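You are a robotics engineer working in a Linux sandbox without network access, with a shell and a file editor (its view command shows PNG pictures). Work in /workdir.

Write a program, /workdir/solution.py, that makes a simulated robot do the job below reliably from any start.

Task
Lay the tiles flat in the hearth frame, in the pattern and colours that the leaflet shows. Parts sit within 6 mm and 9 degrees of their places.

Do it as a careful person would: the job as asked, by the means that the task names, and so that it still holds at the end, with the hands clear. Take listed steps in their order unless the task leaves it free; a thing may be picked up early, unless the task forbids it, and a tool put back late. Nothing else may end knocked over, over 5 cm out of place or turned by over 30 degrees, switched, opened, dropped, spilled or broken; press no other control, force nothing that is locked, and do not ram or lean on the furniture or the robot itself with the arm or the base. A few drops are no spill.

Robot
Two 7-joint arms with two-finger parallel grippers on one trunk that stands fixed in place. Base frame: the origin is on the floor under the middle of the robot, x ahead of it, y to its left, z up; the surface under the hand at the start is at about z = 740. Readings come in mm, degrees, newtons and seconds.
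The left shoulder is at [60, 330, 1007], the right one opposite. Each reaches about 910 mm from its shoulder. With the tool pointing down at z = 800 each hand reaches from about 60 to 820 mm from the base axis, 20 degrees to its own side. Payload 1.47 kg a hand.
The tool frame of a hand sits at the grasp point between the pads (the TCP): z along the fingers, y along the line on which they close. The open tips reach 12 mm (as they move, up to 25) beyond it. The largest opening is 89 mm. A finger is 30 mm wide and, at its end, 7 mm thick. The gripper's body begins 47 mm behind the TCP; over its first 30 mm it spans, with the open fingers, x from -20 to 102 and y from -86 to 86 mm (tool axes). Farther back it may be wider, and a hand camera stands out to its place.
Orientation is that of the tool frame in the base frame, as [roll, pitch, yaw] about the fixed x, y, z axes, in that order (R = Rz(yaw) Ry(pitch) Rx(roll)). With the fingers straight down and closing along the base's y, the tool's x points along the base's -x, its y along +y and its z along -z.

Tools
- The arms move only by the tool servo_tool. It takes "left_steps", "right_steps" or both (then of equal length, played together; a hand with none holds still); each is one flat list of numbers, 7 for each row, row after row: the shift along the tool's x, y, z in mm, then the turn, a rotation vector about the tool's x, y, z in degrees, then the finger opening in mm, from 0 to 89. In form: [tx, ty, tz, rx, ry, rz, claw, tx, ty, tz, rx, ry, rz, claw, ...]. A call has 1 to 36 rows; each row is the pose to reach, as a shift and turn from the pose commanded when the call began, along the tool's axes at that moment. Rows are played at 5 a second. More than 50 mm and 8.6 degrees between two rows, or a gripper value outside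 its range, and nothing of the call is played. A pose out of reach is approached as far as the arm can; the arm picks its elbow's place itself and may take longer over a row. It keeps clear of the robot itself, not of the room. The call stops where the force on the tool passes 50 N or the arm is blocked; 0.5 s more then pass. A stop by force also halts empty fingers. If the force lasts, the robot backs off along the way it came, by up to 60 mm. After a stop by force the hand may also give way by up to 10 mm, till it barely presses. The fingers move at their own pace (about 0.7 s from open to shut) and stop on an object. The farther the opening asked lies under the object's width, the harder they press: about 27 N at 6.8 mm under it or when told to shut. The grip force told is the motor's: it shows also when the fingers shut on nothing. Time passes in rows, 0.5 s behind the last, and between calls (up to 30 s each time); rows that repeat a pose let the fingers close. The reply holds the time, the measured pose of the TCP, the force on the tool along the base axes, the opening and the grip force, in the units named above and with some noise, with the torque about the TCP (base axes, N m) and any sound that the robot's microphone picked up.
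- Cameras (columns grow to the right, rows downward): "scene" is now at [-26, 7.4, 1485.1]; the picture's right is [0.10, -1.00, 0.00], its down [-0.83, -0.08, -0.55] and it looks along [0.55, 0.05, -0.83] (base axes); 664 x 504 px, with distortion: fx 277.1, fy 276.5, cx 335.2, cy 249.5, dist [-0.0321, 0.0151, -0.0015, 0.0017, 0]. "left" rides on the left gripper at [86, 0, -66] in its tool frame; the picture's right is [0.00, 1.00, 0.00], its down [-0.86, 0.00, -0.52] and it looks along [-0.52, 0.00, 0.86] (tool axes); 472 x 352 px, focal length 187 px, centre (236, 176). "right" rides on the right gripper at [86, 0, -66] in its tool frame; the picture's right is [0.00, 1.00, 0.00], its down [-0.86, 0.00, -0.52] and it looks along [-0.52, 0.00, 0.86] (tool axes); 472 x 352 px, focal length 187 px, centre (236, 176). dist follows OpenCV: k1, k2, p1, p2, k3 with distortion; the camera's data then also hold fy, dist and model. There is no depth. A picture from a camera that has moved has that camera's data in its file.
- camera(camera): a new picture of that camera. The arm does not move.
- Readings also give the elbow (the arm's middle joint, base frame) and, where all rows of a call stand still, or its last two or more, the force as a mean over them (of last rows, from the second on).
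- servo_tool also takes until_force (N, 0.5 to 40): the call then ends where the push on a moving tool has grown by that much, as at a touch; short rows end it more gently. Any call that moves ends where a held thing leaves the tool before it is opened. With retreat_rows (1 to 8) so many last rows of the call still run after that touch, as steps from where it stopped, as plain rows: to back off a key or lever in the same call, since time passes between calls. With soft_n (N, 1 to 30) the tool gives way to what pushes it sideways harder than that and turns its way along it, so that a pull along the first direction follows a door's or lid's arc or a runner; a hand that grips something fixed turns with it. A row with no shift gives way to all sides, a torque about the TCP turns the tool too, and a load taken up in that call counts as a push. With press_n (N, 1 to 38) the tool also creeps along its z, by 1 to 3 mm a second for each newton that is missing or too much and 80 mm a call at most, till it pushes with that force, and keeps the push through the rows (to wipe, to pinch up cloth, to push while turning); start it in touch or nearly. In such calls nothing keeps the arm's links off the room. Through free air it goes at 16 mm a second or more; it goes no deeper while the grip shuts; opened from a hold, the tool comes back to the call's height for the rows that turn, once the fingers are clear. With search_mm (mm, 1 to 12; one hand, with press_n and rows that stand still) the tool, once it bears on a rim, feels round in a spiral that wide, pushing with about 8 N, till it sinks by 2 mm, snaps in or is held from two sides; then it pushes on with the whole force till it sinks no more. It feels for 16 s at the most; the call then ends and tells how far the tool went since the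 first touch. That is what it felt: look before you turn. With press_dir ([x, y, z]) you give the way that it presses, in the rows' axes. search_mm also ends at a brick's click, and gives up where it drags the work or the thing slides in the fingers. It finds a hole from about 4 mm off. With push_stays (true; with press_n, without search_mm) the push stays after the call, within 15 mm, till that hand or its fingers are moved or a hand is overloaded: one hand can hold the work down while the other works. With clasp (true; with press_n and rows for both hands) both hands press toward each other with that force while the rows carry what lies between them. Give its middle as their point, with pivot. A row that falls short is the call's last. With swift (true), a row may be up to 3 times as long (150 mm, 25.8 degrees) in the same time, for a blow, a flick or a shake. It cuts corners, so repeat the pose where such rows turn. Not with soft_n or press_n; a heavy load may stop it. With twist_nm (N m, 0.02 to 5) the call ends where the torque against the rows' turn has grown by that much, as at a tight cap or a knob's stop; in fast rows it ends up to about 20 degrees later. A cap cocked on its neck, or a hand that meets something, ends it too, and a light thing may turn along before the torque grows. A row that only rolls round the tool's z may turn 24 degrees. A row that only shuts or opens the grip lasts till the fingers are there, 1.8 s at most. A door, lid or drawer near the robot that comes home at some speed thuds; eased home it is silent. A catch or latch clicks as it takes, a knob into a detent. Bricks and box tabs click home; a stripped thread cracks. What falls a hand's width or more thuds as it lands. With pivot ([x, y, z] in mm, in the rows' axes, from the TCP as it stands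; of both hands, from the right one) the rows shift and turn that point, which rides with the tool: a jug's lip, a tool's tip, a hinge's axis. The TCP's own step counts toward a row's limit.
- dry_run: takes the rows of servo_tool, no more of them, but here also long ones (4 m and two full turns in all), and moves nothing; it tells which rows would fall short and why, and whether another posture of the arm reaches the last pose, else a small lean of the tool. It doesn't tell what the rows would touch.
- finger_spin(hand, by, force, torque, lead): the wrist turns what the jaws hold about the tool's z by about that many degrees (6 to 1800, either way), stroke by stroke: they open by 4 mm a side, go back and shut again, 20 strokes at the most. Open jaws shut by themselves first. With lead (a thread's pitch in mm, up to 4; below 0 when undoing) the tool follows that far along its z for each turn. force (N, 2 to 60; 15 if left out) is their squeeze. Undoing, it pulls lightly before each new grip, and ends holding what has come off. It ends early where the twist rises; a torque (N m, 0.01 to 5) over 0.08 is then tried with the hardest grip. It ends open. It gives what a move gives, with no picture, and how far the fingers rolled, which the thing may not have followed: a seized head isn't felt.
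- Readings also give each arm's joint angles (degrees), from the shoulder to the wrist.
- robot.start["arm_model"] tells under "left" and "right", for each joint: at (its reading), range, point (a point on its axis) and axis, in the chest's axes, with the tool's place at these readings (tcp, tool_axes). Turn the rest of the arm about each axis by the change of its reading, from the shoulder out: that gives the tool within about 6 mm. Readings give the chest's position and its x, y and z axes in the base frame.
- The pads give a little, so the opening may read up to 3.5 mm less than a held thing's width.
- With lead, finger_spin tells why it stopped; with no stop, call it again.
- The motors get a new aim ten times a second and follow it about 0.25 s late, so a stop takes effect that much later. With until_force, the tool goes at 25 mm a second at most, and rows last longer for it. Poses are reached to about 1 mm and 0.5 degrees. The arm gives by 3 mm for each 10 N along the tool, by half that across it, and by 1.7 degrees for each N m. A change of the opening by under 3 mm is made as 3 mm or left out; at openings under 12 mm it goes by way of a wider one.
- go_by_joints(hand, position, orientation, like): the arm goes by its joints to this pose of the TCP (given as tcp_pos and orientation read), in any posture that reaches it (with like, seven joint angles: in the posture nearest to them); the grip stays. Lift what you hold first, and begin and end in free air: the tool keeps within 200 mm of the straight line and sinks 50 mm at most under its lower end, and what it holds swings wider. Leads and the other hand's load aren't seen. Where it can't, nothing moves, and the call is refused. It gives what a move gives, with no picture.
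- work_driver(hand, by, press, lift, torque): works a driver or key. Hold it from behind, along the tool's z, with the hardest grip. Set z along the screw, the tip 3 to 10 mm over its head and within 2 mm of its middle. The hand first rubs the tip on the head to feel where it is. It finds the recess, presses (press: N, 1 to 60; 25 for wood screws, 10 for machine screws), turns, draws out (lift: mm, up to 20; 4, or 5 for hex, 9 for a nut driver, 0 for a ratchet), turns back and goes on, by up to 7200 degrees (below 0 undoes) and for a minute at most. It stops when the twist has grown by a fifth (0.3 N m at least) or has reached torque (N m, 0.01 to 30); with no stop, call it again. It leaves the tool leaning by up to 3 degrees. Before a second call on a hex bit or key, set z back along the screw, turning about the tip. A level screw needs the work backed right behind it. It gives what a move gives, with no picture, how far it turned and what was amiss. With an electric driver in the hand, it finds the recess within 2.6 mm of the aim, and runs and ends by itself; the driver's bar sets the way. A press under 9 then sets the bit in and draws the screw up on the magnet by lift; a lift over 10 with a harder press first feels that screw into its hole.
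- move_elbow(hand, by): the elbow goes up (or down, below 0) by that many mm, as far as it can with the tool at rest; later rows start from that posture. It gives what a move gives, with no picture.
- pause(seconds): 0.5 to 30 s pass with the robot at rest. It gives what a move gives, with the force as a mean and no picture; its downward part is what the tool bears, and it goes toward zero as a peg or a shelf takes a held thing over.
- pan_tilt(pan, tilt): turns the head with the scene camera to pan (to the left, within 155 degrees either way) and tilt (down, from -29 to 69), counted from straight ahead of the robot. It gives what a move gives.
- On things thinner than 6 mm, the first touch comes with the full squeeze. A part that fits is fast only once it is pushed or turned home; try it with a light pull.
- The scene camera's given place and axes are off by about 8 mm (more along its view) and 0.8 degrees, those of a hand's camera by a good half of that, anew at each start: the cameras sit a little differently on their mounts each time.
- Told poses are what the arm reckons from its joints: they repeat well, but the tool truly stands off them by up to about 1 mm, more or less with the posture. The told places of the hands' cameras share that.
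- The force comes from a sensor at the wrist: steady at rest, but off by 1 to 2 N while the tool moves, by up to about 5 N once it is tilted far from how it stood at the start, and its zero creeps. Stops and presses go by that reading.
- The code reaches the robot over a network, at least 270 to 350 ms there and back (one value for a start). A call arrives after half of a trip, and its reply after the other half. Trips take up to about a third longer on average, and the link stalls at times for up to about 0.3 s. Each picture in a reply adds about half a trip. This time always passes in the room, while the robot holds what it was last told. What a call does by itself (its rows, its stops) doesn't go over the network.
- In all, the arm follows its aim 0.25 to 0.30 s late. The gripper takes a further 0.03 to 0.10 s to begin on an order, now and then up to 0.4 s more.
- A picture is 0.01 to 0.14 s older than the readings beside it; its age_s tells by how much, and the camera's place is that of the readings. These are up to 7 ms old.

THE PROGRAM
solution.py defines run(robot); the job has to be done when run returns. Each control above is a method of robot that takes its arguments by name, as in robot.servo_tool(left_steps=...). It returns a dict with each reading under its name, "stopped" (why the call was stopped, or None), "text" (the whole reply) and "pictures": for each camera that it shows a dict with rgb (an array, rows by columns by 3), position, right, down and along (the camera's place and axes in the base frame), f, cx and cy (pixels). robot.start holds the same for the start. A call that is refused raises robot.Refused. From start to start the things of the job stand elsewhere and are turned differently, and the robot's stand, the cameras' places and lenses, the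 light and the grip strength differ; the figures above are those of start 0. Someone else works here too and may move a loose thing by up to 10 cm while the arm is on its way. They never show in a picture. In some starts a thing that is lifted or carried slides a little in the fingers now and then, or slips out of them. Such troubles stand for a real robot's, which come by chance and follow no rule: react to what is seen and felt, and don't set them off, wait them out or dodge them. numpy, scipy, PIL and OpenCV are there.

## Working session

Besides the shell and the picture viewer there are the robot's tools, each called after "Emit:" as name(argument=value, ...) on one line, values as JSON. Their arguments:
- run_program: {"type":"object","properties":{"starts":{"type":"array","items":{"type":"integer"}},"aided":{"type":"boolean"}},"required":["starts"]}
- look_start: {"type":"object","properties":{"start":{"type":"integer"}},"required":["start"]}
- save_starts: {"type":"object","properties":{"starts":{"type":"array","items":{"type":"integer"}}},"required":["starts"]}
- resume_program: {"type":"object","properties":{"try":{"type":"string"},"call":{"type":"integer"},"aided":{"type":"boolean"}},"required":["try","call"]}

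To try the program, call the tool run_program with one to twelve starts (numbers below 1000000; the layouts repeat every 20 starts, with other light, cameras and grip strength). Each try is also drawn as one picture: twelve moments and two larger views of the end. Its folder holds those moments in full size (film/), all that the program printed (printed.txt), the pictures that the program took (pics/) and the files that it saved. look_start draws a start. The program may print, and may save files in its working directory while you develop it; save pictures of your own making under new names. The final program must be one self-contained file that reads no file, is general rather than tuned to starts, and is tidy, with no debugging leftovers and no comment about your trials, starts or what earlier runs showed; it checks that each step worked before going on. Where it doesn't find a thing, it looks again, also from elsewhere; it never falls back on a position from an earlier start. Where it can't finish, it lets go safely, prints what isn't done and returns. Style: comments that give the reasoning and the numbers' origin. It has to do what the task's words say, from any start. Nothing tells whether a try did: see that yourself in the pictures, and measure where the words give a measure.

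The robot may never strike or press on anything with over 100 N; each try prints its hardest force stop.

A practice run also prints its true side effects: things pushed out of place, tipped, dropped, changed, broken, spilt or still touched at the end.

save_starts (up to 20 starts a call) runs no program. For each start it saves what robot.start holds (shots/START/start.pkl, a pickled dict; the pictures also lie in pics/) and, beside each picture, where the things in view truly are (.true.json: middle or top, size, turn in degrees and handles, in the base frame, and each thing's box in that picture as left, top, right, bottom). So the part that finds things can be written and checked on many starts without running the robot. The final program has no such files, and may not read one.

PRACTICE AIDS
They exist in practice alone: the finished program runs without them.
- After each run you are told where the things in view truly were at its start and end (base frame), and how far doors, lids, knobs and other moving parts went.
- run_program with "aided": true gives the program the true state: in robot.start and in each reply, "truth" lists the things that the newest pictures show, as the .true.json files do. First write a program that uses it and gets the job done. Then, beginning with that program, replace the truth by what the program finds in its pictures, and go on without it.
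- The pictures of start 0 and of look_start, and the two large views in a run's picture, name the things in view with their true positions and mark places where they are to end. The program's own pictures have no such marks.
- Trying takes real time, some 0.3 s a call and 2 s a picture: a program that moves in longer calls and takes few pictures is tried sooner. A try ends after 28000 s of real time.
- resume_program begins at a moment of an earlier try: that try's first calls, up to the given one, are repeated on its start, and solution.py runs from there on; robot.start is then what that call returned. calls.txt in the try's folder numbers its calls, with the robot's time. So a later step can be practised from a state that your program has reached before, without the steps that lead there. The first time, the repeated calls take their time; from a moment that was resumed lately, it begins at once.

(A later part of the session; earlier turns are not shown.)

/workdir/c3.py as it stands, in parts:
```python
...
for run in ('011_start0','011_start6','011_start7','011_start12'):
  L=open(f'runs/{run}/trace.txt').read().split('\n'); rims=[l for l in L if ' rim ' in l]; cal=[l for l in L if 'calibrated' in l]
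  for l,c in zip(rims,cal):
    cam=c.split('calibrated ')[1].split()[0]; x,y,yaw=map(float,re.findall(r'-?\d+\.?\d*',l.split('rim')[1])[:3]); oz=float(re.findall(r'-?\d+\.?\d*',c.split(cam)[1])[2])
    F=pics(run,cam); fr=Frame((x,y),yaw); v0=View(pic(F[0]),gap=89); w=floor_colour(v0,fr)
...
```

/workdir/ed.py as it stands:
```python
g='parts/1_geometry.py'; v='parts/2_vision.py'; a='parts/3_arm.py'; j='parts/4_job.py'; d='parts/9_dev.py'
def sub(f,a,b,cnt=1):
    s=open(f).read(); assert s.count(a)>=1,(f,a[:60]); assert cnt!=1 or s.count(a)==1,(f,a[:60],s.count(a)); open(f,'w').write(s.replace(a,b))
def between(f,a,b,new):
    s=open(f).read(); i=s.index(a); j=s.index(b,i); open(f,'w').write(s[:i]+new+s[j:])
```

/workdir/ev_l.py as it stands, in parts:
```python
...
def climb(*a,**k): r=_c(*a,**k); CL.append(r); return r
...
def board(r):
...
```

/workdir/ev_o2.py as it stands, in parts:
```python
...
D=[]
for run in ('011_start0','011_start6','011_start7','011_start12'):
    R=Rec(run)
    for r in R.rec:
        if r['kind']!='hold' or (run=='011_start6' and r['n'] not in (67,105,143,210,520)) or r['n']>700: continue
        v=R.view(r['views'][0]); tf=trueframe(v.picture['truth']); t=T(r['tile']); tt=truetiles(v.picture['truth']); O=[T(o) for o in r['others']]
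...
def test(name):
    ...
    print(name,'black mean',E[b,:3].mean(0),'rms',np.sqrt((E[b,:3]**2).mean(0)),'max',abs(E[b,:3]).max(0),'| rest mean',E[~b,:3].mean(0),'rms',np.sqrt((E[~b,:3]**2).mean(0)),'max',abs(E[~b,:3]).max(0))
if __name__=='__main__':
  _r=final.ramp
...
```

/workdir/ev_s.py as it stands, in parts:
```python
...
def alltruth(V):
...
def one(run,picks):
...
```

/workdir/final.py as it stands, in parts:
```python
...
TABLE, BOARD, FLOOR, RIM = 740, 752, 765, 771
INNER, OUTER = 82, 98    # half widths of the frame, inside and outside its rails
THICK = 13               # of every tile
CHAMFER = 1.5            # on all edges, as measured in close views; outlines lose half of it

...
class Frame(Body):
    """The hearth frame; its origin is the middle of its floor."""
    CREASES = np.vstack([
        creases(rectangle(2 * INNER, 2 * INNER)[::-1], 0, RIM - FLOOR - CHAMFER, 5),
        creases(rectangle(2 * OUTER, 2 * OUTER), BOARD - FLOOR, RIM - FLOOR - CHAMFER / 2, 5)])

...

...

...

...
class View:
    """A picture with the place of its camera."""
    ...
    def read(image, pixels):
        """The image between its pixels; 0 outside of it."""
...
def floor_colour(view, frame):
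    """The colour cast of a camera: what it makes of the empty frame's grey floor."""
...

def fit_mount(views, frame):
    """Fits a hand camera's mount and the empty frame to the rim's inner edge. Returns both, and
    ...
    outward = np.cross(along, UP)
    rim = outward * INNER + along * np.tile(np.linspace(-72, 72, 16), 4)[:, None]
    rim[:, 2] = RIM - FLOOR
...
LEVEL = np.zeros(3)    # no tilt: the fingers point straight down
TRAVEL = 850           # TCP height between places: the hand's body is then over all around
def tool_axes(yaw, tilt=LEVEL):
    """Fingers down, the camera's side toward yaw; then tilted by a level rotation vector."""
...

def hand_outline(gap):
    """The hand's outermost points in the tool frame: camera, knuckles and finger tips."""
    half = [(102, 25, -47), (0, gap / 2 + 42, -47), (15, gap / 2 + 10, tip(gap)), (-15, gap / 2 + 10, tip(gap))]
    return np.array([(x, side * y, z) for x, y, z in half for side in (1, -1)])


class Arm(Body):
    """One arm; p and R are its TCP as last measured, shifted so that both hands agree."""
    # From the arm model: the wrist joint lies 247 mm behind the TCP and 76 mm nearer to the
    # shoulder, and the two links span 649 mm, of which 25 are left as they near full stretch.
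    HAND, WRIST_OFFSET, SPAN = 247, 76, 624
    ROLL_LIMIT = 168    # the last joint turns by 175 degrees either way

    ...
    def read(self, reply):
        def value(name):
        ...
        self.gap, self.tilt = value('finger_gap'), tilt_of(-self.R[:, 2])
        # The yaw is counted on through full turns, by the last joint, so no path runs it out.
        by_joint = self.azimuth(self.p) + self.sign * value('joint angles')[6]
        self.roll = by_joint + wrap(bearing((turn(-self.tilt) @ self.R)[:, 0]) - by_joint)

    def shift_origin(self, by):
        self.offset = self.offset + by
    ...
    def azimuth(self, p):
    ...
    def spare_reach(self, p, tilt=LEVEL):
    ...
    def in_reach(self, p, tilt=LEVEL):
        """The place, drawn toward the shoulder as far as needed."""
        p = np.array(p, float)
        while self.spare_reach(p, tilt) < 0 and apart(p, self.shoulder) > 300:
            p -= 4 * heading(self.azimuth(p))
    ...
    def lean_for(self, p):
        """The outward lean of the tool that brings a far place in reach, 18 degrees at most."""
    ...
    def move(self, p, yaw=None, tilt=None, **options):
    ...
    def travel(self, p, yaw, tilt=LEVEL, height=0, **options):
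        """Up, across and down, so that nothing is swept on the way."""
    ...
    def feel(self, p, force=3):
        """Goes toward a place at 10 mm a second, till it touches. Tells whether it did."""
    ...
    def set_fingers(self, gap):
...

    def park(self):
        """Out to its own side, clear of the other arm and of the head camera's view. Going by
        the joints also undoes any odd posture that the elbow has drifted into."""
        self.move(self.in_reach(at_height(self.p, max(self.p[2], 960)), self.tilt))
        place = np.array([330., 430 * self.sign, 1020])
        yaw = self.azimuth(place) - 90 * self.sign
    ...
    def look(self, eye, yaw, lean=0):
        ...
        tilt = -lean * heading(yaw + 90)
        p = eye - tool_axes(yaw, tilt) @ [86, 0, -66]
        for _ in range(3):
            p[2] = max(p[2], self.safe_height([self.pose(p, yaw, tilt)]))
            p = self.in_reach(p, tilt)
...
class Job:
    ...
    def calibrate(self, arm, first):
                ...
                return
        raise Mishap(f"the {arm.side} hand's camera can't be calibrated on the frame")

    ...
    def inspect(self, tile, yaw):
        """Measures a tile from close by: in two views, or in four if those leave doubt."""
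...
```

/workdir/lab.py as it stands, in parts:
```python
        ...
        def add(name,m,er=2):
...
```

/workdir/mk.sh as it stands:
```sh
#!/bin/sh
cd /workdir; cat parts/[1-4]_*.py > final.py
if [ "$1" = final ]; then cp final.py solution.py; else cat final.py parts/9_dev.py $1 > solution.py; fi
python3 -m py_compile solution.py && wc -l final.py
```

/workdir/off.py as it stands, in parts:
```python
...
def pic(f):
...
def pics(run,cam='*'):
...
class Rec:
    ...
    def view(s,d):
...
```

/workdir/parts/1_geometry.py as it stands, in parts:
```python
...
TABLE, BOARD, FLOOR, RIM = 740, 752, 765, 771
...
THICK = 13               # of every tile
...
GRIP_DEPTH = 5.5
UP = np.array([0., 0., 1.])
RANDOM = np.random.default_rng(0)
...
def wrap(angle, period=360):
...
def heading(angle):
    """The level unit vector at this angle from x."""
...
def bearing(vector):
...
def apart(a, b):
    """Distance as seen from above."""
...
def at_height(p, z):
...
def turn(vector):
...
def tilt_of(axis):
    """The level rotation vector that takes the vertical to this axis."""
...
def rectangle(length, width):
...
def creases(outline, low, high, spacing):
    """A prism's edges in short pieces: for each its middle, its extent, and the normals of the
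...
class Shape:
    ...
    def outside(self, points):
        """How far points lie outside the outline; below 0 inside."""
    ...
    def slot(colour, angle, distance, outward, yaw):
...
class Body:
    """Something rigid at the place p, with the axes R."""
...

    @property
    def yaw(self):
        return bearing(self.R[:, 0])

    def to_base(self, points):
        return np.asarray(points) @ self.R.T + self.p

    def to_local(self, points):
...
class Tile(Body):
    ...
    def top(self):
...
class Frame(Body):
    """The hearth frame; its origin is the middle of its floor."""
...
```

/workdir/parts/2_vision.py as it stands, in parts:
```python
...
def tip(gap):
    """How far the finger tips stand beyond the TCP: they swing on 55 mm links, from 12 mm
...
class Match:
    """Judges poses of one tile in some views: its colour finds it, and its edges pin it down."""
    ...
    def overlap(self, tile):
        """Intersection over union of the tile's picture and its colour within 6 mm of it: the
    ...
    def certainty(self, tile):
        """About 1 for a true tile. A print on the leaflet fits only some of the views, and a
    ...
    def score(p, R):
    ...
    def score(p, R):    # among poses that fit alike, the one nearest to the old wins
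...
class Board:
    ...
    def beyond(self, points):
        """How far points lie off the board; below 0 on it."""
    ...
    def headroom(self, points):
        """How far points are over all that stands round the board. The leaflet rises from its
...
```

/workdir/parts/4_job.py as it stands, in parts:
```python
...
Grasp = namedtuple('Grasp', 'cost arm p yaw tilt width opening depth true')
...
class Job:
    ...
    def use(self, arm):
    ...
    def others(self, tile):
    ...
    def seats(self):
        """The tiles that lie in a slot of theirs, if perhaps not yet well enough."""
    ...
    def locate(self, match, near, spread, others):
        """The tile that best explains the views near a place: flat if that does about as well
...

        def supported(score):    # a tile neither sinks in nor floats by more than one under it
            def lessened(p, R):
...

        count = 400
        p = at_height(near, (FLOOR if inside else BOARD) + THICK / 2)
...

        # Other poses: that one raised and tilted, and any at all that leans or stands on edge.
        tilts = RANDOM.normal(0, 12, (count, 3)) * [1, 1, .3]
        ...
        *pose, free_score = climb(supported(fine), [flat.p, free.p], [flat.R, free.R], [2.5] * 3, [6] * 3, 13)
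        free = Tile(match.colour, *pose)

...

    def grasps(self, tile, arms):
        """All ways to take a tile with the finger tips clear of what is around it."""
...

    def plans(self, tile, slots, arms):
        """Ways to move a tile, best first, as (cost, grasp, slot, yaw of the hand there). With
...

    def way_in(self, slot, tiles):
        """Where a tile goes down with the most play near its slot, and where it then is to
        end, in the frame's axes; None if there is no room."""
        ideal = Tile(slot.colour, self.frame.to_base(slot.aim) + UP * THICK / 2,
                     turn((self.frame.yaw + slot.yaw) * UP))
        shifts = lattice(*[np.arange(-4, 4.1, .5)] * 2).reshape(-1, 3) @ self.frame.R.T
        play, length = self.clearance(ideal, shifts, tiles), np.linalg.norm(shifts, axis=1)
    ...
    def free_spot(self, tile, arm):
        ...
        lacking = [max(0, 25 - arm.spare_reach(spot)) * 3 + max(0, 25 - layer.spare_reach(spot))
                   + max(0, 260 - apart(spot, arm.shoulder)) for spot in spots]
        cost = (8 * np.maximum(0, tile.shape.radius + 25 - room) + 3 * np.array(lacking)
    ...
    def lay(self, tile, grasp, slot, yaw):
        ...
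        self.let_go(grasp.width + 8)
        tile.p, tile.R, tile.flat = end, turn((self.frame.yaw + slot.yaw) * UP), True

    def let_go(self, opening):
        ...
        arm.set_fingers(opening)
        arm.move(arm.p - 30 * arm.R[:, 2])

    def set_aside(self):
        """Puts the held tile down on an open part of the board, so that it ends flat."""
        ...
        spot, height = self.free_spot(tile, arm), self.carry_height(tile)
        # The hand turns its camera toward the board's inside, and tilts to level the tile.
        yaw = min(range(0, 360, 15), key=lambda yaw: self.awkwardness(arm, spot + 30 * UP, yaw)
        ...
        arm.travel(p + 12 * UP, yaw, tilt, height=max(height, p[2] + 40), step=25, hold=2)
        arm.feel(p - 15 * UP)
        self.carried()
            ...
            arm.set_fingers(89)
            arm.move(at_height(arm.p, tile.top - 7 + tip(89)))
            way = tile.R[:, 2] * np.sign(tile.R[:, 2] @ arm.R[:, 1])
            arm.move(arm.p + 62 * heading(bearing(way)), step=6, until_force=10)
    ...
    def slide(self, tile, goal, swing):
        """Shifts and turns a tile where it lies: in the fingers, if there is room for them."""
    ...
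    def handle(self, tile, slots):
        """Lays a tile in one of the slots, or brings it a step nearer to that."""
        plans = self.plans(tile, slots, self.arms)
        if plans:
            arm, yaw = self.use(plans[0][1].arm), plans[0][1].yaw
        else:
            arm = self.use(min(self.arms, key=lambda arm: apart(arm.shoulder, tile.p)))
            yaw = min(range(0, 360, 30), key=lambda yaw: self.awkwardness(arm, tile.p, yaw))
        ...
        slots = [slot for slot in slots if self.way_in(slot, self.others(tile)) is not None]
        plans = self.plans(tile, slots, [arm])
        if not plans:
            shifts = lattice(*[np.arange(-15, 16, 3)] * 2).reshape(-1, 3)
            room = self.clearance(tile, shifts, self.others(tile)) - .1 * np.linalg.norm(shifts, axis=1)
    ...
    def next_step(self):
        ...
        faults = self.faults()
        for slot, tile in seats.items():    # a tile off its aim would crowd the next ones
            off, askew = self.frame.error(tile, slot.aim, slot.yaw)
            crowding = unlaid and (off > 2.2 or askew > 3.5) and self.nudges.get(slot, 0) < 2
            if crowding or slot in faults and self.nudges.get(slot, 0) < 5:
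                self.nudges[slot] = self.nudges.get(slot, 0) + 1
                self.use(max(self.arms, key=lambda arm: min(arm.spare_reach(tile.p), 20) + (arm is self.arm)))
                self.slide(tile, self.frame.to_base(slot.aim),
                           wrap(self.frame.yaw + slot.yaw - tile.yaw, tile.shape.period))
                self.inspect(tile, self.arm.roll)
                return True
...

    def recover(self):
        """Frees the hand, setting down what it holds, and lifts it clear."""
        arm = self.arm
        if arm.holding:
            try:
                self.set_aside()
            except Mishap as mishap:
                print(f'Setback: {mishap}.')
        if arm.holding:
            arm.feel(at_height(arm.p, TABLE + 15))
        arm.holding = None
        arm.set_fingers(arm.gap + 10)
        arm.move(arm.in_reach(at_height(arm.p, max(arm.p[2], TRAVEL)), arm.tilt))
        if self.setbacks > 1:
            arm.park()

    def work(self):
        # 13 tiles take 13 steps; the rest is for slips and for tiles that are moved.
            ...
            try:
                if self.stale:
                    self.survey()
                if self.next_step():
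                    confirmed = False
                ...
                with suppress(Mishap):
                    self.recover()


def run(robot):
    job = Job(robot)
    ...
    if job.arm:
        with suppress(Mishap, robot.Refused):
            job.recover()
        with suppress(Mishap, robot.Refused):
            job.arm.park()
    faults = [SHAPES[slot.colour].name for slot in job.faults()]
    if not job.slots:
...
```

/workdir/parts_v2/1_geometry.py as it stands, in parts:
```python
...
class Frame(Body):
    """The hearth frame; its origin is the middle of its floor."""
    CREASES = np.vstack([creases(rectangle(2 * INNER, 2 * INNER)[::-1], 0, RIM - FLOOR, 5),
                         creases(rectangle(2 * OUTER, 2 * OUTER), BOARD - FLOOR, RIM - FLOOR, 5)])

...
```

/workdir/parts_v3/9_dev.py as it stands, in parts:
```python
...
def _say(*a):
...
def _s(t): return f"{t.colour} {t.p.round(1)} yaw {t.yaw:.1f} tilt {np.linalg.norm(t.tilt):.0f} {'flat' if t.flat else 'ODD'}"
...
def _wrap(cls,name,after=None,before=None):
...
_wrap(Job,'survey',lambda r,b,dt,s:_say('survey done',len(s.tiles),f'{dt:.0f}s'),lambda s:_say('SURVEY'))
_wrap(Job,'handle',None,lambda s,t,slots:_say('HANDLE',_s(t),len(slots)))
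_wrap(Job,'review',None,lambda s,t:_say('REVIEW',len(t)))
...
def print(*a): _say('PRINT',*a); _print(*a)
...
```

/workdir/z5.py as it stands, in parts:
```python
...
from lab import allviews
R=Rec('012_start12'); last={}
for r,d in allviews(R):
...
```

```bash
cd /workdir && python3 - <<'E'
from ed import *
# ---- fix 2: posture
sub(a,'''        # The yaw is counted on through full turns, by the last joint, so no path runs it out.
        by_joint = self.azimuth(self.p) + self.sign * value('joint angles')[6]
''','''        self.joints = value('joint angles')
        # The yaw is counted on through full turns, by the last joint, so no path runs it out.
        by_joint = self.azimuth(self.p) + self.sign * self.joints[6]
''')
sub(a,'''    def shift_origin(self, by):''','''    @property
    def contorted(self):
        """The elbow has drifted sideways: the third and fifth joints are 0 with it on top."""
        return max(abs(self.joints[2]), abs(self.joints[4])) > 60

    def shift_origin(self, by):''')
sub(a,'''    def park(self):''','''    def rise(self, height):
        """Straight up. With a joint at its end, each call gains only some 10 mm."""
        for _ in range(15):
            if self.p[2] < height - 15:
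                with suppress(Mishap):
                    self.move(self.in_reach(at_height(self.p, height), self.tilt))

    def park(self):''')
sub(a,"        self.move(self.in_reach(at_height(self.p, max(self.p[2], 960)), self.tilt))\n","        self.rise(960)\n")
sub(a,'''        """The place, drawn toward the shoulder as far as needed."""
        p = np.array(p, float)
''','''        """The place, drawn toward the shoulder as far as needed, or out to 260 mm from it."""
        p = p + max(0, 260 - apart(p, self.shoulder)) * heading(self.azimuth(p))
''')
sub(j,'''        arm.move(arm.in_reach(at_height(arm.p, max(arm.p[2], TRAVEL)), arm.tilt))
        if self.setbacks > 1:
            arm.park()
''','''        arm.move(arm.p - 30 * arm.R[:, 2])
''')
sub(j,'''            try:
                if self.stale:
''','''            try:
                if self.arm.contorted:
                    self.arm.park()
                if self.stale:
''')
E
grep -n "in_reach" parts/*.py
```

```text
parts/3_arm.py:66:    def in_reach(self, p, tilt=LEVEL):
parts/3_arm.py:136:            way.insert(0, self.pose(self.in_reach(at_height(p, height), tilt), yaw, tilt))
parts/3_arm.py:138:            way.insert(0, self.pose(self.in_reach(at_height(self.p, height), self.tilt)))
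parts/3_arm.py:153:                    self.move(self.in_reach(at_height(self.p, height), self.tilt))
parts/3_arm.py:179:            p = self.in_reach(p, tilt)
parts/4_job.py:69:            spot = arm.in_reach(at_height(frame.p, FLOOR + tip(0)))
```

```bash
cd /workdir && python3 - <<'E'
from ed import *
sub(a,'''        """The place, drawn toward the shoulder as far as needed, or out to 260 mm from it."""
        p = p + max(0, 260 - apart(p, self.shoulder)) * heading(self.azimuth(p))
''','''        """The place, drawn toward the shoulder as far as needed."""
        p = np.array(p, float)
''')
sub(a,'''        p = eye - tool_axes(yaw, tilt) @ [86, 0, -66]
''','''        p = eye - tool_axes(yaw, tilt) @ [86, 0, -66]
        p += max(0, self.NEAR - apart(p, self.shoulder)) * heading(self.azimuth(p))
''')
sub(a,'''    ROLL_LIMIT = 168 ''','''    NEAR = 260          # closer to its shoulder the arm may stop short, to keep off itself
    ROLL_LIMIT = 168 ''')
sub(j,"max(0, 260 - apart(spot, arm.shoulder))","max(0, arm.NEAR - apart(spot, arm.shoulder))")
between(j,"    def recover(self):","    def work(self):",'''    def recover(self):
        """Frees the hand, setting down what it holds, and parks it."""
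        arm = self.arm
        with suppress(Mishap):
            if arm.holding:
                self.set_aside()
        with suppress(Mishap):
            if arm.holding:
                arm.feel(at_height(arm.p, TABLE + 15))
        arm.holding = None
        with suppress(Mishap):
            arm.set_fingers(arm.gap + 10)
        with suppress(Mishap):
            arm.park()

''')
sub(j,'''                with suppress(Mishap):
                    self.recover()


def run''','''                self.recover()


def run''')
sub(j,'''        with suppress(Mishap, robot.Refused):
            job.recover()
        with suppress(Mishap, robot.Refused):
            job.arm.park()
''','''        with suppress(robot.Refused):
            job.recover()
''')
E
python3 - <<'E'
import json,glob,numpy as np
for s in range(20):
    T={}
    for f in glob.glob(f'/workdir/shots/{s}/pics/*.true.json'):
        J=json.load(open(f)); J=J if isinstance(J,list) else J.get('things',J)
        for u in J:
            T[(u['name'],tuple(u['centre']))]=u
    tl=[u for u in T.values() if 'tile' in u['name']]; F=[u for u in T.values() if 'frame' in u['name']][0]
    P=np.array([u['centre'] for u in tl]); dl=np.hypot(P[:,0]-60,P[:,1]-330); dr=np.hypot(P[:,0]-60,P[:,1]+330); d=np.minimum(dl,dr)
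    rel=P[:,:2]-F['centre'][:2]
    print(s,len(tl),F['centre'][:2],'min r',d.min().round(),'max r',d.max().round(),'rel x',rel[:,0].min().round(),rel[:,0].max().round(),'rel y',rel[:,1].min().round(),rel[:,1].max().round())
E
```

```text
0 13 [490.0, -10.0] min r 302.0 max r 649.0 rel x -142.0 162.0 rel y -230.0 279.0
1 14 [440.0, 90.0] min r 265.0 max r 611.0 rel x -147.0 160.0 rel y -228.0 276.0
2 14 [390.0, 140.0] min r 217.0 max r 605.0 rel x -153.0 181.0 rel y -229.0 280.0
3 13 [490.0, 140.0] min r 325.0 max r 698.0 rel x -145.0 191.0 rel y -229.0 256.0
4 14 [540.0, 140.0] min r 386.0 max r 688.0 rel x -143.0 160.0 rel y -229.0 241.0
5 14 [490.0, -10.0] min r 317.0 max r 657.0 rel x -125.0 160.0 rel y -229.0 284.0
6 14 [390.0, 140.0] min r 219.0 max r 594.0 rel x -142.0 169.0 rel y -235.0 226.0
7 13 [490.0, 90.0] min r 314.0 max r 649.0 rel x -145.0 168.0 rel y -238.0 279.0
8 13 [390.0, -10.0] min r 248.0 max r 537.0 rel x -119.0 158.0 rel y -229.0 277.0
9 13 [440.0, 90.0] min r 274.0 max r 633.0 rel x -145.0 187.0 rel y -229.0 231.0
10 14 [440.0, 190.0] min r 247.0 max r 617.0 rel x -142.0 175.0 rel y -229.0 282.0
11 13 [440.0, 90.0] min r 291.0 max r 613.0 rel x -144.0 164.0 rel y -229.0 284.0
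12 13 [540.0, -10.0] min r 380.0 max r 683.0 rel x -132.0 188.0 rel y -229.0 282.0
13 14 [540.0, -10.0] min r 387.0 max r 706.0 rel x -144.0 173.0 rel y -229.0 266.0
14 14 [490.0, 90.0] min r 293.0 max r 663.0 rel x -139.0 161.0 rel y -228.0 280.0
15 14 [490.0, -10.0] min r 321.0 max r 657.0 rel x -143.0 160.0 rel y -229.0 282.0
16 14 [390.0, 40.0] min r 253.0 max r 577.0 rel x -137.0 160.0 rel y -229.0 278.0
17 14 [490.0, 40.0] min r 334.0 max r 672.0 rel x -138.0 186.0 rel y -229.0 281.0
18 13 [490.0, 140.0] min r 319.0 max r 679.0 rel x -135.0 173.0 rel y -229.0 221.0Traceback (most recent call last):
  File "<stdin>", line 8, in <module>
IndexError: list index out of range
```

```bash
cd /workdir && python3 - <<'E'
from ed import *
# ---- fix 3: hand outline, leaning grasps
between(a,"def hand_outline(gap):","class Arm(Body):",'''def hand_outline(gap):
    """The hand's outermost points in the tool frame: six on camera and knuckles, two on the
    wrist, and last four on the finger tips."""
    half = [(102, 25, -47), (20, gap / 2 + 42, -47), (-20, gap / 2 + 42, -47), (-45, 25, -90),
            (15, gap / 2 + 10, tip(gap)), (-15, gap / 2 + 10, tip(gap))]
    return np.array([(x, side * y, z) for x, y, z in half for side in (1, -1)])


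''')
between(j,"    def grasps(self, tile, arms):","    def plans(self",'''    def stances(self, tile, arm):
        """The hand's yaws and tilts for a tile, with how far its sides then are off square."""
        closings = [tile.R[:, 1]] + [tile.R[:, 0]] * (tile.shape.period < 360) + [tile.R[:, 2]] * int(tile.on_edge)
        # Past the board's edge the hand may have to lean back from what stands there.
        pitches = (0, 20, 40) if self.board.beyond(tile.p) > -10 else (0,)
        upright = turn(arm.lean_for(at_height(tile.p, tile.top + 35))) @ UP
        for closing, sense, pitch in product(closings, (1, -1), pitches):
            skew = closing @ upright
            axes = [upright] * int(abs(skew) < .65) + [upright - skew * closing] * int(.1 < abs(skew) < .65)
            for axis in axes:
                tilt = tilt_of(turn(pitch * sense * closing) @ axis / np.linalg.norm(axis))
                level = turn(-tilt) @ closing * sense
                yield bearing(level) + 90, tilt, np.degrees(np.arcsin(abs(level[2])))

    def grasps(self, tile, arms):
        """All ways to take a tile with the finger tips clear of what is around it."""
        skin, ground = tile.skin(), self.ground(tile.p, self.others(tile))
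        found = []
        for arm, (yaw, tilt, skew) in ((arm, stance) for arm in arms for stance in self.stances(tile, arm)):
            tool, lean = Body(tile.p, tool_axes(yaw, tilt)), np.linalg.norm(tilt)
            own, around = tool.to_local(skin), tool.to_local(ground)
            squarely = tile.flat and lean < .1 and abs(np.ptp(own[:, 1]) - tile.shape.width) < 1
            for shift, play in product((0, -8, 8, -16, 16), (20, 12, 6)):
                held = own[abs(own[:, 0] - shift) < 14]    # a finger is 30 mm wide
                if not len(held):
                    continue
                low, high = held[:, 1].min(), held[:, 1].max()
                middle, width = (low + high) / 2, high - low
                opening = min(width + play, 89)
                # The tool's z points down: first is where the pads begin to bear on both sides.
                sides = [held[abs(held[:, 1] - side) < 2] for side in (low, high)]
                first = max(side[:, 2].min() for side in sides)
                across = abs(around[:, 1] - middle)
                under = (abs(around[:, 0] - shift) < 17) & (across > width / 2 - 1) & (across < opening / 2 + 10)
                depth = around[under, 2].min(initial=99) - 1.2 - first
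                true = bool(squarely and shift == 0 and depth >= GRIP_DEPTH)
                depth = GRIP_DEPTH if true else min(depth, 10 + lean / 8)
                p = tool.to_base([shift, middle, first + depth - tip(width)])
                if depth < 2.5 or width > 85 or arm.spare_reach(p, tilt) < -2:
                    continue
                # A rough grasp should be deep, and bear near the middle, lest the tile swing.
                off_middle = max(abs(side[side[:, 2] < first + depth, 0].mean()) for side in sides)
                cost = 0 if true else 100 + 20 * max(0, 7 - depth) + 2 * off_middle + lean + 3 * skew
                # The pose of a tile that isn't flat is known less well, so that wants more play.
                cost += 6 * max(0, 12 - (opening - width)) + 2 * abs(play - (12 if tile.flat else 20))
                cost += self.awkwardness(arm, p, yaw, tilt, opening)
                found.append(Grasp(cost, arm, p, yaw, tilt, width, opening, depth, true))
        return found

    def awkwardness(self, arm, p, yaw, tilt=LEVEL, opening=50):
        """A cost for a wrist near its end, and for a hand that hangs as low as the tiles or
        stands out over the board's edge."""
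        body = Body(p, tool_axes(yaw, tilt)).to_base(hand_outline(opening)[:-4])
        room = min(self.board.headroom(body).min(), body[:, 2].min() - RIM - THICK)
        twist = abs(arm.twist(p, yaw))
        return (15 * max(0, -room) + .3 * max(0, self.board.beyond(body).max())
                + max(0, twist - 140) + 15 * max(0, twist - arm.ROLL_LIMIT + 3))

''')
between(j,"        # The hand turns its camera toward the board's inside","        arm.feel(p - 15 * UP)",'''        # The hand tilts to level the tile, as far as its body stays clear, and turns its camera
        # toward the board's inside.
        levelling = LEVEL if tile.on_edge else arm.tilt - tile.tilt
        hanging = np.vstack([self.hold.to_base(tile.shape.corners), hand_outline(arm.gap)[-4:]])
        options = []
        for yaw, share in product(range(0, 360, 15), (1, .7, .4, 0)):
            tilt = share * turn((yaw - arm.roll) * UP) @ levelling
            R = tool_axes(yaw, tilt)
            p = at_height(spot - R @ self.hold.p, BOARD - (hanging @ R[2]).min())
            swing = abs(arm.twist(spot, yaw) - arm.twist(arm.p, arm.roll))
            options.append((self.awkwardness(arm, p, yaw, tilt) + .1 * swing - 5 * np.linalg.norm(tilt)
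                            + 5 * max(0, 15 - arm.spare_reach(p, tilt)), p, yaw, tilt))
        _, p, yaw, tilt = min(options, key=lambda option: option[0])
        arm.travel(p + 12 * UP, yaw, tilt, height=max(height, p[2] + 40), step=25, hold=2)
''')
sub(j,'''            arm.move(at_height(arm.p, tile.top - 7 + tip(89)))
''','''            arm.move(at_height(tile.p, BOARD + tile.shape.width - 7 + tip(89)))
''')
sub(j,'''        plans = self.plans(tile, slots, [arm])
        if not plans:
''','''        plans = self.plans(tile, slots, self.arms)
        if plans and not (plans := [plan for plan in plans if plan[1].arm is arm and plan[0] < plans[0][0] + 100]):
            return    # seen from close by, it is the other hand's turn
        if not plans:
''')
# ---- fix 4
sub(j,'''    def way_in(self, slot, tiles):''','''    def ideal(self, slot):
        """A tile just where it is aimed at."""
        return Tile(slot.colour, self.frame.to_base(slot.aim) + UP * THICK / 2,
                    turn((self.frame.yaw + slot.yaw) * UP), flat=True)

    def crowds(self, tile, slot, unlaid):
        """Whether a tile is so far off its slot that it takes the play of a later one."""
        def gap(one, other):
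            return other.shape.outside(other.to_local(one.skin())).min()

        return any(gap(tile, later) < min(1, gap(self.ideal(slot), later) - 1.8)
                   for later in map(self.ideal, unlaid))

    def way_in(self, slot, tiles):''')
sub(j,'''        ideal = Tile(slot.colour, self.frame.to_base(slot.aim) + UP * THICK / 2,
                     turn((self.frame.yaw + slot.yaw) * UP))
''','''        ideal = self.ideal(slot)
''')
between(j,"        for slot, tile in seats.items():    # a tile off","                self.use(max(self.arms",'''        for slot, tile in seats.items():
            if self.nudges.get(slot, 0) < (5 if slot in faults else 2 * self.crowds(tile, slot, unlaid)):
                self.nudges[slot] = self.nudges.get(slot, 0) + 1
''')
sub(j,'''                self.slide(tile, self.frame.to_base(slot.aim),
                           wrap(self.frame.yaw + slot.yaw - tile.yaw, tile.shape.period))
''','''                ideal = self.ideal(slot)
                self.slide(tile, ideal.p, wrap(ideal.yaw - tile.yaw, tile.shape.period))
''')
sub(j,"end, turn((self.frame.yaw + slot.yaw) * UP), True","end, self.ideal(slot).R, True")
# ---- fix 5: poses on edge
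between(j,"        def supported(score):","        count = 400",'''        def sunk(p, R):
            corners = match.shape.corners @ R.swapaxes(1, 2) + p[:, None]
            return (self.level(corners, -8) - corners[..., 2]).max(1)

        def supported(score):    # a tile neither sinks in nor floats by more than one under it
            def lessened(p, R):
                depth = sunk(p, R)
                return score(p, R) - .02 * (np.clip(depth - 2.5, 0, 8) + np.maximum(-depth - THICK - 3, 0))
            return lessened

        def freely(places, turns):
            best = Body(*climb(supported(rough), places, turns, [3] * 3, [8] * 3, 9)[:2])
            return climb(supported(fine), best.p, best.R, [2.5] * 3, [6] * 3, 6)

''')
between(j,"        # Other poses: that one raised","        free = Tile(match.colour, *pose)",'''        # Other poses: that one raised and tilted, any that leans, and any that stands on edge.
        raised = RANDOM.uniform([-6, -6, -14], [6, 6, 22], (count, 3))
        tilted = turn(RANDOM.normal(0, 12, (count, 3)) * [1, 1, .3]) @ flat.R
        leaning = turn(RANDOM.normal(0, 25, (count, 3)) * [1, 1, 0]) @ R
        seeds = [(flat.p, flat.R), freely(np.vstack([flat.p + raised, p + raised]), np.vstack([tilted, leaning]))]
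        if match.overlap(Tile(match.colour, flat.p, flat.R)) < .8:
            downs = RANDOM.choice([-90 - bearing(normal) for normal in match.shape.normals], (count, 1))
            standing = R @ turn([90, 0, 0]) @ turn(downs * UP)
            seeds.append(freely(p + UP * sunk(p, standing)[:, None], standing))
        places, turns, *_ = zip(*seeds)
        *pose, free_score = climb(supported(fine), places, turns, [2.5] * 3, [6] * 3, 13)
''')
sub(d,"_wrap(Job,'handle',None,lambda s,t,slots:_say('HANDLE',_s(t),len(slots)))","_wrap(Job,'handle',None,lambda s,t,slots:_say('HANDLE',_s(t),len(slots),'J',np.round(s.arm.joints).astype(int)))\n_wrap(Arm,'park',None,lambda s:_say('PARK',s.side,np.round(s.joints).astype(int)))")
E
./mk.sh
cat > ev_e.py <<'E'
from ev_l import *
run=sys.argv[1]; lo,hi=map(int,sys.argv[2:4]); R=Rec(run); seen=set()
for r in R.rec:
    if r['kind']!='locate' or not lo<=r['n']<=hi or r['colour']!=sys.argv[4]: continue
    if len(R.cache)>8: R.cache={}
    V=[R.view(d) for d in r['views']]; tt=alltruth(V); u=min([u for u in tt if u.colour==r['colour']],key=lambda u:apart(u.p,r['near']),default=None)
    if u is None or u.flat or apart(u.p,r['near'])>40 or r['n'] in seen: continue
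    seen.add(r['n'])
    job=Job.__new__(Job); job.frame=Frame(*r['frame']); job.board=board(r); O=[T(t) for t in r['others']]
    m=Match(r['colour'],V,job.frame,O); out=[]; t0=time.time()
    for k in range(4):
        t=job.locate(m,r['near'],r['spread'],O); out.append(f"{m.certainty(t):.2f}/{np.linalg.norm(t.tilt):.0f}")
    print(r['n'],len(V),'true',u.tt,out,t.p.round(1),f'{(time.time()-t0)/4:.1f}s',flush=True)
E
python3 ev_e.py 012_start14 380 710 cream
```

```text
1530 final.py
410 7 true 79 ['0.58/85', '1.22/84', '0.51/74', '1.32/78'] [380.9  37.8 780.8] 1.7s
414 2 true 79 ['0.78/79', '0.78/79', '0.79/79', '0.76/79'] [388.8  38.2 775.1] 0.7s
418 4 true 79 ['1.25/77', '0.49/77', '1.11/73', '0.49/77'] [392.3  39.4 770.3] 1.7s
439 7 true 79 ['0.50/80', '1.34/77', '0.77/82', '1.34/77'] [381.1  37.8 781.1] 1.3s
443 2 true 79 ['0.76/79', '0.75/79', '0.76/79', '1.26/76'] [381.5  37.6 780.6] 0.9s
447 4 true 79 ['1.25/76', '0.46/77', '1.24/77', '0.82/63'] [382.2  36.7 781.5] 1.4s
468 7 true 79 ['0.62/79', '1.35/76', '0.61/78', '1.37/76'] [381.3  37.7 781.3] 1.2s
472 2 true 79 ['0.78/79', '1.29/75', '1.30/76', '0.75/79'] [389.2  38.4 774.6] 0.9s
476 4 true 79 ['1.02/77', '0.50/77', '0.49/77', '0.49/77'] [392.2  39.4 770.6] 1.2s
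494 7 true 79 ['0.49/74', '0.51/76', '1.33/78', '1.32/78'] [380.9  37.7 780.9] 1.0s
498 2 true 79 ['1.05/85', '0.75/79', '1.28/76', '1.22/76'] [382.2  37.5 782.9] 0.6s
502 4 true 79 ['1.23/76', '0.48/76', '1.21/77', '1.22/76'] [381.7  37.4 780.8] 1.3s
525 7 true 79 ['1.31/74', '1.32/74', '1.32/74', '1.31/74'] [381.2  37.7 781.1] 1.1s
529 2 true 79 ['0.76/79', '0.73/78', '0.77/80', '0.82/88'] [397.   40.1 789.3] 0.6s
533 4 true 79 ['0.48/77', '1.23/77', '1.23/77', '1.24/76'] [381.5  37.7 780.6] 1.6s
560 7 true 90 ['1.29/88', '1.31/88', '1.28/88', '1.29/88'] [411.8 -72.2 768. ] 1.5s
604 2 true 90 ['1.33/89', '1.31/89', '1.33/89', '1.31/89'] [413.5 -72.4 770.4] 1.0s
608 4 true 90 ['1.24/89', '1.23/88', '1.23/89', '1.24/89'] [412.8 -72.1 767.1] 1.3s
624 7 true 90 ['1.29/86', '1.30/86', '1.30/86', '1.30/86'] [412.  -72.3 767.9] 1.3s
645 2 true 90 ['1.28/89', '1.28/86', '1.27/90', '1.25/89'] [414.5 -72.6 774.7] 0.7s
649 4 true 90 ['1.20/90', '1.20/90', '1.20/90', '1.21/90'] [412.9 -72.4 767.6] 1.7s
667 7 true 90 ['1.33/88', '1.33/88', '1.33/88', '1.33/88'] [412.1 -72.3 768.2] 1.4s
692 2 true 90 ['1.27/90', '1.27/90', '1.30/86', '1.32/85'] [411.9 -72.  768.2] 0.9s
696 4 true 90 ['1.26/90', '1.26/89', '1.26/90', '1.26/90'] [412.  -72.  767.3] 1.4s
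```

```bash
cd /workdir && python3 - <<'E'
from ed import *
between(j,"            downs = RANDOM.choice(","        places, turns, *_",'''            for normal in match.shape.normals:
                standing = R @ turn([90, 0, 0]) @ turn((-90 - bearing(normal)) * UP)
                seeds.append(freely(p + UP * sunk(p, standing)[:, None], standing))
''')
E
./mk.sh; python3 ev_e.py 012_start14 380 540 cream
```

```text
1530 final.py
410 7 true 79 ['0.59/85', '1.31/78', '1.29/75', '1.31/78'] [380.9  37.8 780.8] 1.8s
414 2 true 79 ['1.28/76', '1.29/76', '1.28/75', '0.77/79'] [387.7  37.8 775.1] 0.8s
418 4 true 79 ['1.26/76', '1.25/77', '1.25/76', '1.25/76'] [381.7  37.7 781. ] 1.6s
439 7 true 79 ['1.34/76', '1.35/77', '1.34/76', '1.35/77'] [381.3  37.9 781. ] 1.4s
443 2 true 79 ['1.26/76', '1.27/76', '1.26/76', '1.23/76'] [381.8  37.5 781.9] 0.8s
447 4 true 79 ['1.24/77', '1.24/77', '1.24/77', '1.24/76'] [381.8  37.4 781.6] 1.6s
468 7 true 79 ['0.61/77', '0.62/80', '1.37/76', '1.37/76'] [381.3  37.7 781.3] 1.3s
472 2 true 79 ['1.30/76', '1.30/75', '1.30/76', '1.31/76'] [381.4  37.8 780.5] 0.8s
476 4 true 79 ['1.20/77', '1.20/76', '1.21/76', '1.21/77'] [381.5  37.8 780.2] 1.6s
494 7 true 79 ['1.32/78', '1.32/78', '1.33/79', '1.31/79'] [380.8  37.7 781. ] 1.4s
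498 2 true 79 ['1.28/75', '1.27/76', '1.26/75', '1.28/76'] [381.4  37.5 780.7] 0.8s
502 4 true 79 ['1.22/77', '1.22/77', '1.23/76', '1.22/77'] [381.4  37.5 780.3] 1.6s
525 7 true 79 ['1.33/81', '1.32/74', '1.31/75', '0.83/82'] [384.6  38.3 776.6] 1.4s
529 2 true 79 ['1.25/75', '1.27/76', '1.24/76', '1.26/76'] [381.3  37.5 780.2] 1.3s
533 4 true 79 ['1.24/77', '1.24/77', '1.24/76', '1.23/77'] [381.6  37.5 780.9] 2.2s
```

```bash
cd /workdir && cat > c4.py <<'E'
from off import *
import final,re,inspect
np.set_printoptions(precision=2,suppress=True)
src=inspect.getsource(final.fit_mount).replace("outward * INNER","outward * 83").replace("RIM - FLOOR\n","RIM - FLOOR - 1.5\n").replace('def fit_mount','def fm2')
exec(src,final.__dict__)
for run in ('012_start0','012_start6','012_start12','012_start14'):
  L=open(f'runs/{run}/trace.txt').read().split('\n'); rims=[l for l in L if ' rim ' in l]; cal=[l for l in L if 'calibrated' in l]
  for l,c in zip(rims,cal):
    cam=c.split('calibrated ')[1].split()[0]; x,y,yaw=map(float,re.findall(r'-?\d+\.?\d*',l.split('rim')[1])[:3]); oz=float(re.findall(r'-?\d+\.?\d*',c.split(cam)[1])[2])
    F=pics(run,cam); fr=Frame((x,y),yaw); v0=View(pic(F[0]),gap=89); w=floor_colour(v0,fr)
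    V=[View(pic(f),w,gap=89,offset=np.array([0,0,oz])) for f in F[1:8]]
    m,f2,mis=fit_mount(V,fr); m2,f3,mis2=final.fm2(V,fr)
    print(run,cam,oz,m,np.concatenate(mis).std().round(2),'| old-new',(m2-m),np.concatenate(mis2).std().round(2),flush=True)
E
python3 c4.py
```

```text
012_start0 left 0.1 [-0.33  4.23 -3.2   0.19 -0.42 -0.24] 0.23 | old-new [ 0.13 -0.28 -0.63 -0.03 -0.08  0.16] 0.23
012_start0 right 0.0 [-0.84  0.11  0.24 -0.49  0.   -0.45] 0.24 | old-new [ 0.01 -0.18 -0.54  0.02 -0.06  0.2 ] 0.23
012_start6 right -0.3 [ 0.28  6.84 -2.89 -0.09  0.21 -0.17] 0.13 | old-new [ 0.07 -0.1  -0.58  0.02 -0.07  0.16] 0.13
012_start6 left 0.3 [ 0.11  0.91  1.88  0.41  0.3  -0.09] 0.17 | old-new [ 0.06 -0.32 -0.56 -0.03 -0.06  0.16] 0.18
012_start12 left -0.9 [-1.3   1.09 -0.76  0.67  0.12  0.2 ] 0.25 | old-new [ 0.07 -0.33 -0.6  -0.03 -0.06  0.15] 0.24
012_start12 right 0.2 [-1.55 -5.83 -4.53  0.03 -0.07  0.44] 0.24 | old-new [ 0.09 -0.23 -0.59  0.03 -0.08  0.22] 0.21
012_start14 right 0.7 [ 0.26  3.12  4.03 -0.13  0.   -0.14] 0.22 | old-new [ 0.07 -0.2  -0.51  0.01 -0.08  0.2 ] 0.22
012_start14 left -0.5 [ 0.19  0.85  9.5  -0.39 -0.23  0.27] 0.14 | old-new [ 0.14 -0.35 -0.5  -0.03 -0.09  0.16] 0.14
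```

```bash
cd /workdir && cat > ev_o4.py <<'E'
import re
src=open('ev_o2.py').read().split("if __name__")[0].replace("('011_start0','011_start6','011_start7','011_start12')","('012_start0','012_start6','012_start14','012_start12')").replace("(run=='011_start6' and r['n'] not in (67,105,143,210,520)) or ","")
exec(src)
for inner,top,otop in ((83,4.5,5.25),(82,6,6),(82,5.25,5.25),(82,4.5,5.25),(82.5,5.25,5.25)):
    Frame.CREASES=np.vstack([creases(rectangle(2*inner,2*inner)[::-1],0,top,5),creases(rectangle(196,196),-13,otop,5)])
    test((inner,top,otop))
E
python3 ev_o4.py
```

```text
(83, 4.5, 5.25) black mean [ 0.93  0.1  -0.51] rms [1.69 1.5  0.93] max [5.76 3.3  1.71] | rest mean [-0.56 -0.39 -0.08] rms [1.02 1.   0.28] max [2.18 2.22 0.75]
(82, 6, 6) black mean [ 1.03  0.01 -0.32] rms [1.3  1.34 0.84] max [2.36 2.79 1.35] | rest mean [-0.54 -0.4  -0.14] rms [0.96 1.05 0.28] max [2.31 2.02 0.62]
(82, 5.25, 5.25) black mean [ 1.77  0.16 -0.46] rms [2.01 1.67 1.15] max [3.39 3.34 1.68] | rest mean [-0.51 -0.54 -0.11] rms [0.96 1.17 0.29] max [2.13 2.44 0.73]
(82, 4.5, 5.25) black mean [ 2.18  0.27 -0.49] rms [2.52 1.73 1.26] max [4.82 3.57 2.15] | rest mean [-0.53 -0.55 -0.1 ] rms [1.   1.22 0.3 ] max [2.06 2.63 0.81]
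(82.5, 5.25, 5.25) black mean [ 1.08 -0.02 -0.39] rms [1.4  1.52 0.9 ] max [2.91 2.94 1.61] | rest mean [-0.52 -0.4  -0.07] rms [0.99 0.99 0.27] max [2.24 2.24 0.73]
```

```bash
cd /workdir && python3 - <<'E'
from ed import *
sub(g,"[::-1], 0, RIM - FLOOR - CHAMFER, 5)","[::-1], 0, RIM - FLOOR, 5)")
sub(g,"BOARD - FLOOR, RIM - FLOOR - CHAMFER / 2, 5)","BOARD - FLOOR, RIM - FLOOR, 5)")
sub(g,"CHAMFER = 1.5            # on all edges, as measured in close views; outlines lose half of it","CHAMFER = 1.5            # on the tiles' edges, as measured in close views")
E
./mk.sh; cat final.py > solution.py; cat >> solution.py <<'E'

def run(robot):
    arm=Arm(robot,'left'); r=Arm(robot,'right'); r.park(); arm.park()
    for az in (0,-35,30):
      for tw in (-90,0,90,160):
        try: arm.travel(at_height(arm.shoulder+300*heading(az),860),az+tw)
        except Mishap as m: print('M',m)
        for z in (785,860):
            o=Body(arm.p,arm.R); rows=[]
            for rr in range(280,99,-20):
                rows+= [*o.to_local(at_height(arm.shoulder+rr*heading(az),z)),0,0,0,60]
            t=robot.dry_run(left_steps=[float(x) for x in rows])['text']
            print(az,tw,z,t[:260].replace('\n',' '))
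E
```

```text
1530 final.py
```

Emit:
run_program(starts=[6], aided=true)

```text
start 6: the program ran to its end; ended at 62 s after 39 calls; force stops 0; side effects: crew tee is still touched; picture: runs/014_start6/film.png
truly, at the start (base frame, mm): square tile middle [329.0, 0.0, 758.0], turned -101.0 degrees; oblong tile middle [278.0, 351.0, 758.0], turned -88.0 degrees; triangle tile middle [331.0, -83.0, 758.0], turned 72.0 degrees; square tile middle [248.0, -95.0, 758.0], turned 23.0 degrees; oblong tile middle [365.0, 325.0, 758.0], turned -85.0 degrees; triangle tile middle [251.0, 141.0, 758.0], turned 80.0 degrees; square tile middle [435.0, -13.0, 758.0], turned -85.0 degrees; oblong tile middle [440.0, 325.0, 758.0], turned -92.0 degrees; triangle tile middle [559.0, 8.0, 758.0], turned -134.0 degrees; square tile middle [266.0, -24.0, 758.0], turned 79.0 degrees; oblong tile middle [538.0, 366.0, 758.0], turned -85.0 degrees; triangle tile middle [508.0, -89.0, 758.0], turned -94.0 degrees; centre tile middle [550.0, 90.0, 758.0], turned -90.0 degrees; hearth frame middle [390.0, 140.0, 761.0], turned -90.0 degrees; folded orange t-shirt middle [451.0, -307.0, 769.0], turned -89.0 degrees; spare tile middle [550.0, 190.0, 758.0], turned -86.0 degrees
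truly, at the end (base frame, mm): square tile middle [329.0, 0.0, 758.0], turned -101.0 degrees; oblong tile middle [278.0, 351.0, 758.0], turned -88.0 degrees; triangle tile middle [331.0, -83.0, 758.0], turned 72.0 degrees; square tile middle [248.0, -95.0, 758.0], turned 23.0 degrees; oblong tile middle [365.0, 325.0, 758.0], turned -85.0 degrees; triangle tile middle [251.0, 141.0, 758.0], turned 80.0 degrees; square tile middle [435.0, -13.0, 758.0], turned -85.0 degrees; oblong tile middle [440.0, 325.0, 758.0], turned -92.0 degrees; triangle tile middle [559.0, 8.0, 758.0], turned -134.0 degrees; square tile middle [266.0, -24.0, 758.0], turned 79.0 degrees; oblong tile middle [538.0, 366.0, 758.0], turned -85.0 degrees; triangle tile middle [508.0, -89.0, 758.0], turned -94.0 degrees; centre tile middle [550.0, 90.0, 758.0], turned -90.0 degrees; orange t-shirt middle [402.0, 588.0, 786.0], its own corners (two of the hem, then the upper outer ends) [[416.0, 492.0, 747.0], [389.0, 597.0, 746.0], [538.0, 507.0, 756.0], [348.0, 517.0, 745.0]], the middle of its top edge [440.0, 697.0, 749.0], 13% lying open; laundry tote middle [430.0, 595.0, 782.0], turned -90.0 degrees; folded orange t-shirt middle [451.0, -307.0, 769.0], turned -89.0 degrees
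 reaches the last pose from here; it does with the tool turned by [9.0, 12.0, 0.0] degrees about the base axes)
-35 90 785 left hand would fall short: row 6, 7, 8, 9, 10 (row 6: the arm would meet the robot's body; short by 10.0 mm and 0.0 degrees; no clear posture reaches the last pose from here)
-35 90 860 left hand would fall short: row 8, 9, 10 (row 8: the arm would meet the robot's body; short by 19.0 mm and 0.0 degrees; no clear posture reaches the last pose from here)
-35 160 785 left hand would fall short: row 6, 7, 8, 9, 10 (row 6: joint 4, 7 at its end (1 is at the shoulder); short by 22.0 mm and 0.0 degrees; no clear posture reaches the last pose from here)
-35 160 860 left hand would fall short: row 7, 8, 9, 10 (row 7: the arm would meet the robot's body; short by 10.0 mm and 0.0 degrees; no clear posture reaches the last pose from here)
30 -90 785 left hand would fall short: row 7, 8, 9, 10 (row 7: joint 2, 4 at its end (1 is at the shoulder); short by 11.0 mm and 0.0 degrees; no clear posture reaches the last pose from here)
30 -90 860 left hand would fall short: row 8, 9, 10 (row 8: the arm would meet the robot's body; short by 18.0 mm and 0.0 degrees; no clear posture reaches the last pose from here)
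30 0 785 left hand would fall short: row 7, 8, 9, 10 (row 7: joint 4 at its end (1 is at the shoulder); short by 20.0 mm and 0.0 degrees; no clear posture reaches the last pose from here; it does with the tool turned by [-29.0, 8.0, 0.0] degrees about the base axes)
30 0 860 left hand would fall short: row 9, 10 (row 9: the arm would meet the robot's body; short by 6.0 mm and 0.0 degrees; no clear posture reaches the last pose from here; it does with the tool turned by [-7.0, 13.0, 0.0] degrees about the base axes)
30 90 785 left hand would fall short: row 7, 8, 9, 10 (row 7: joint 4 at its end (1 is at the shoulder); short by 20.0 mm and 0.0 degrees; no clear posture reaches the last pose from here)
30 90 860 left hand would fall short: row 8, 9, 10 (row 8: the arm would meet the robot's body; short by 18.0 mm and 0.0 degrees; no clear posture reaches the last pose from here)
30 160 785 left hand would fall short: row 5, 6, 7, 8, 9, 10 (row 5: the arm would meet the robot's body; short by 10.0 mm and 0.0 degrees; no clear posture reaches the last pose from here)
30 160 860 left hand would fall short: row 7, 8, 9, 10 (row 7: the arm would meet the robot's body; short by 10.0 mm and 0.0 degrees; no clear posture reaches the last pose from here)
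```

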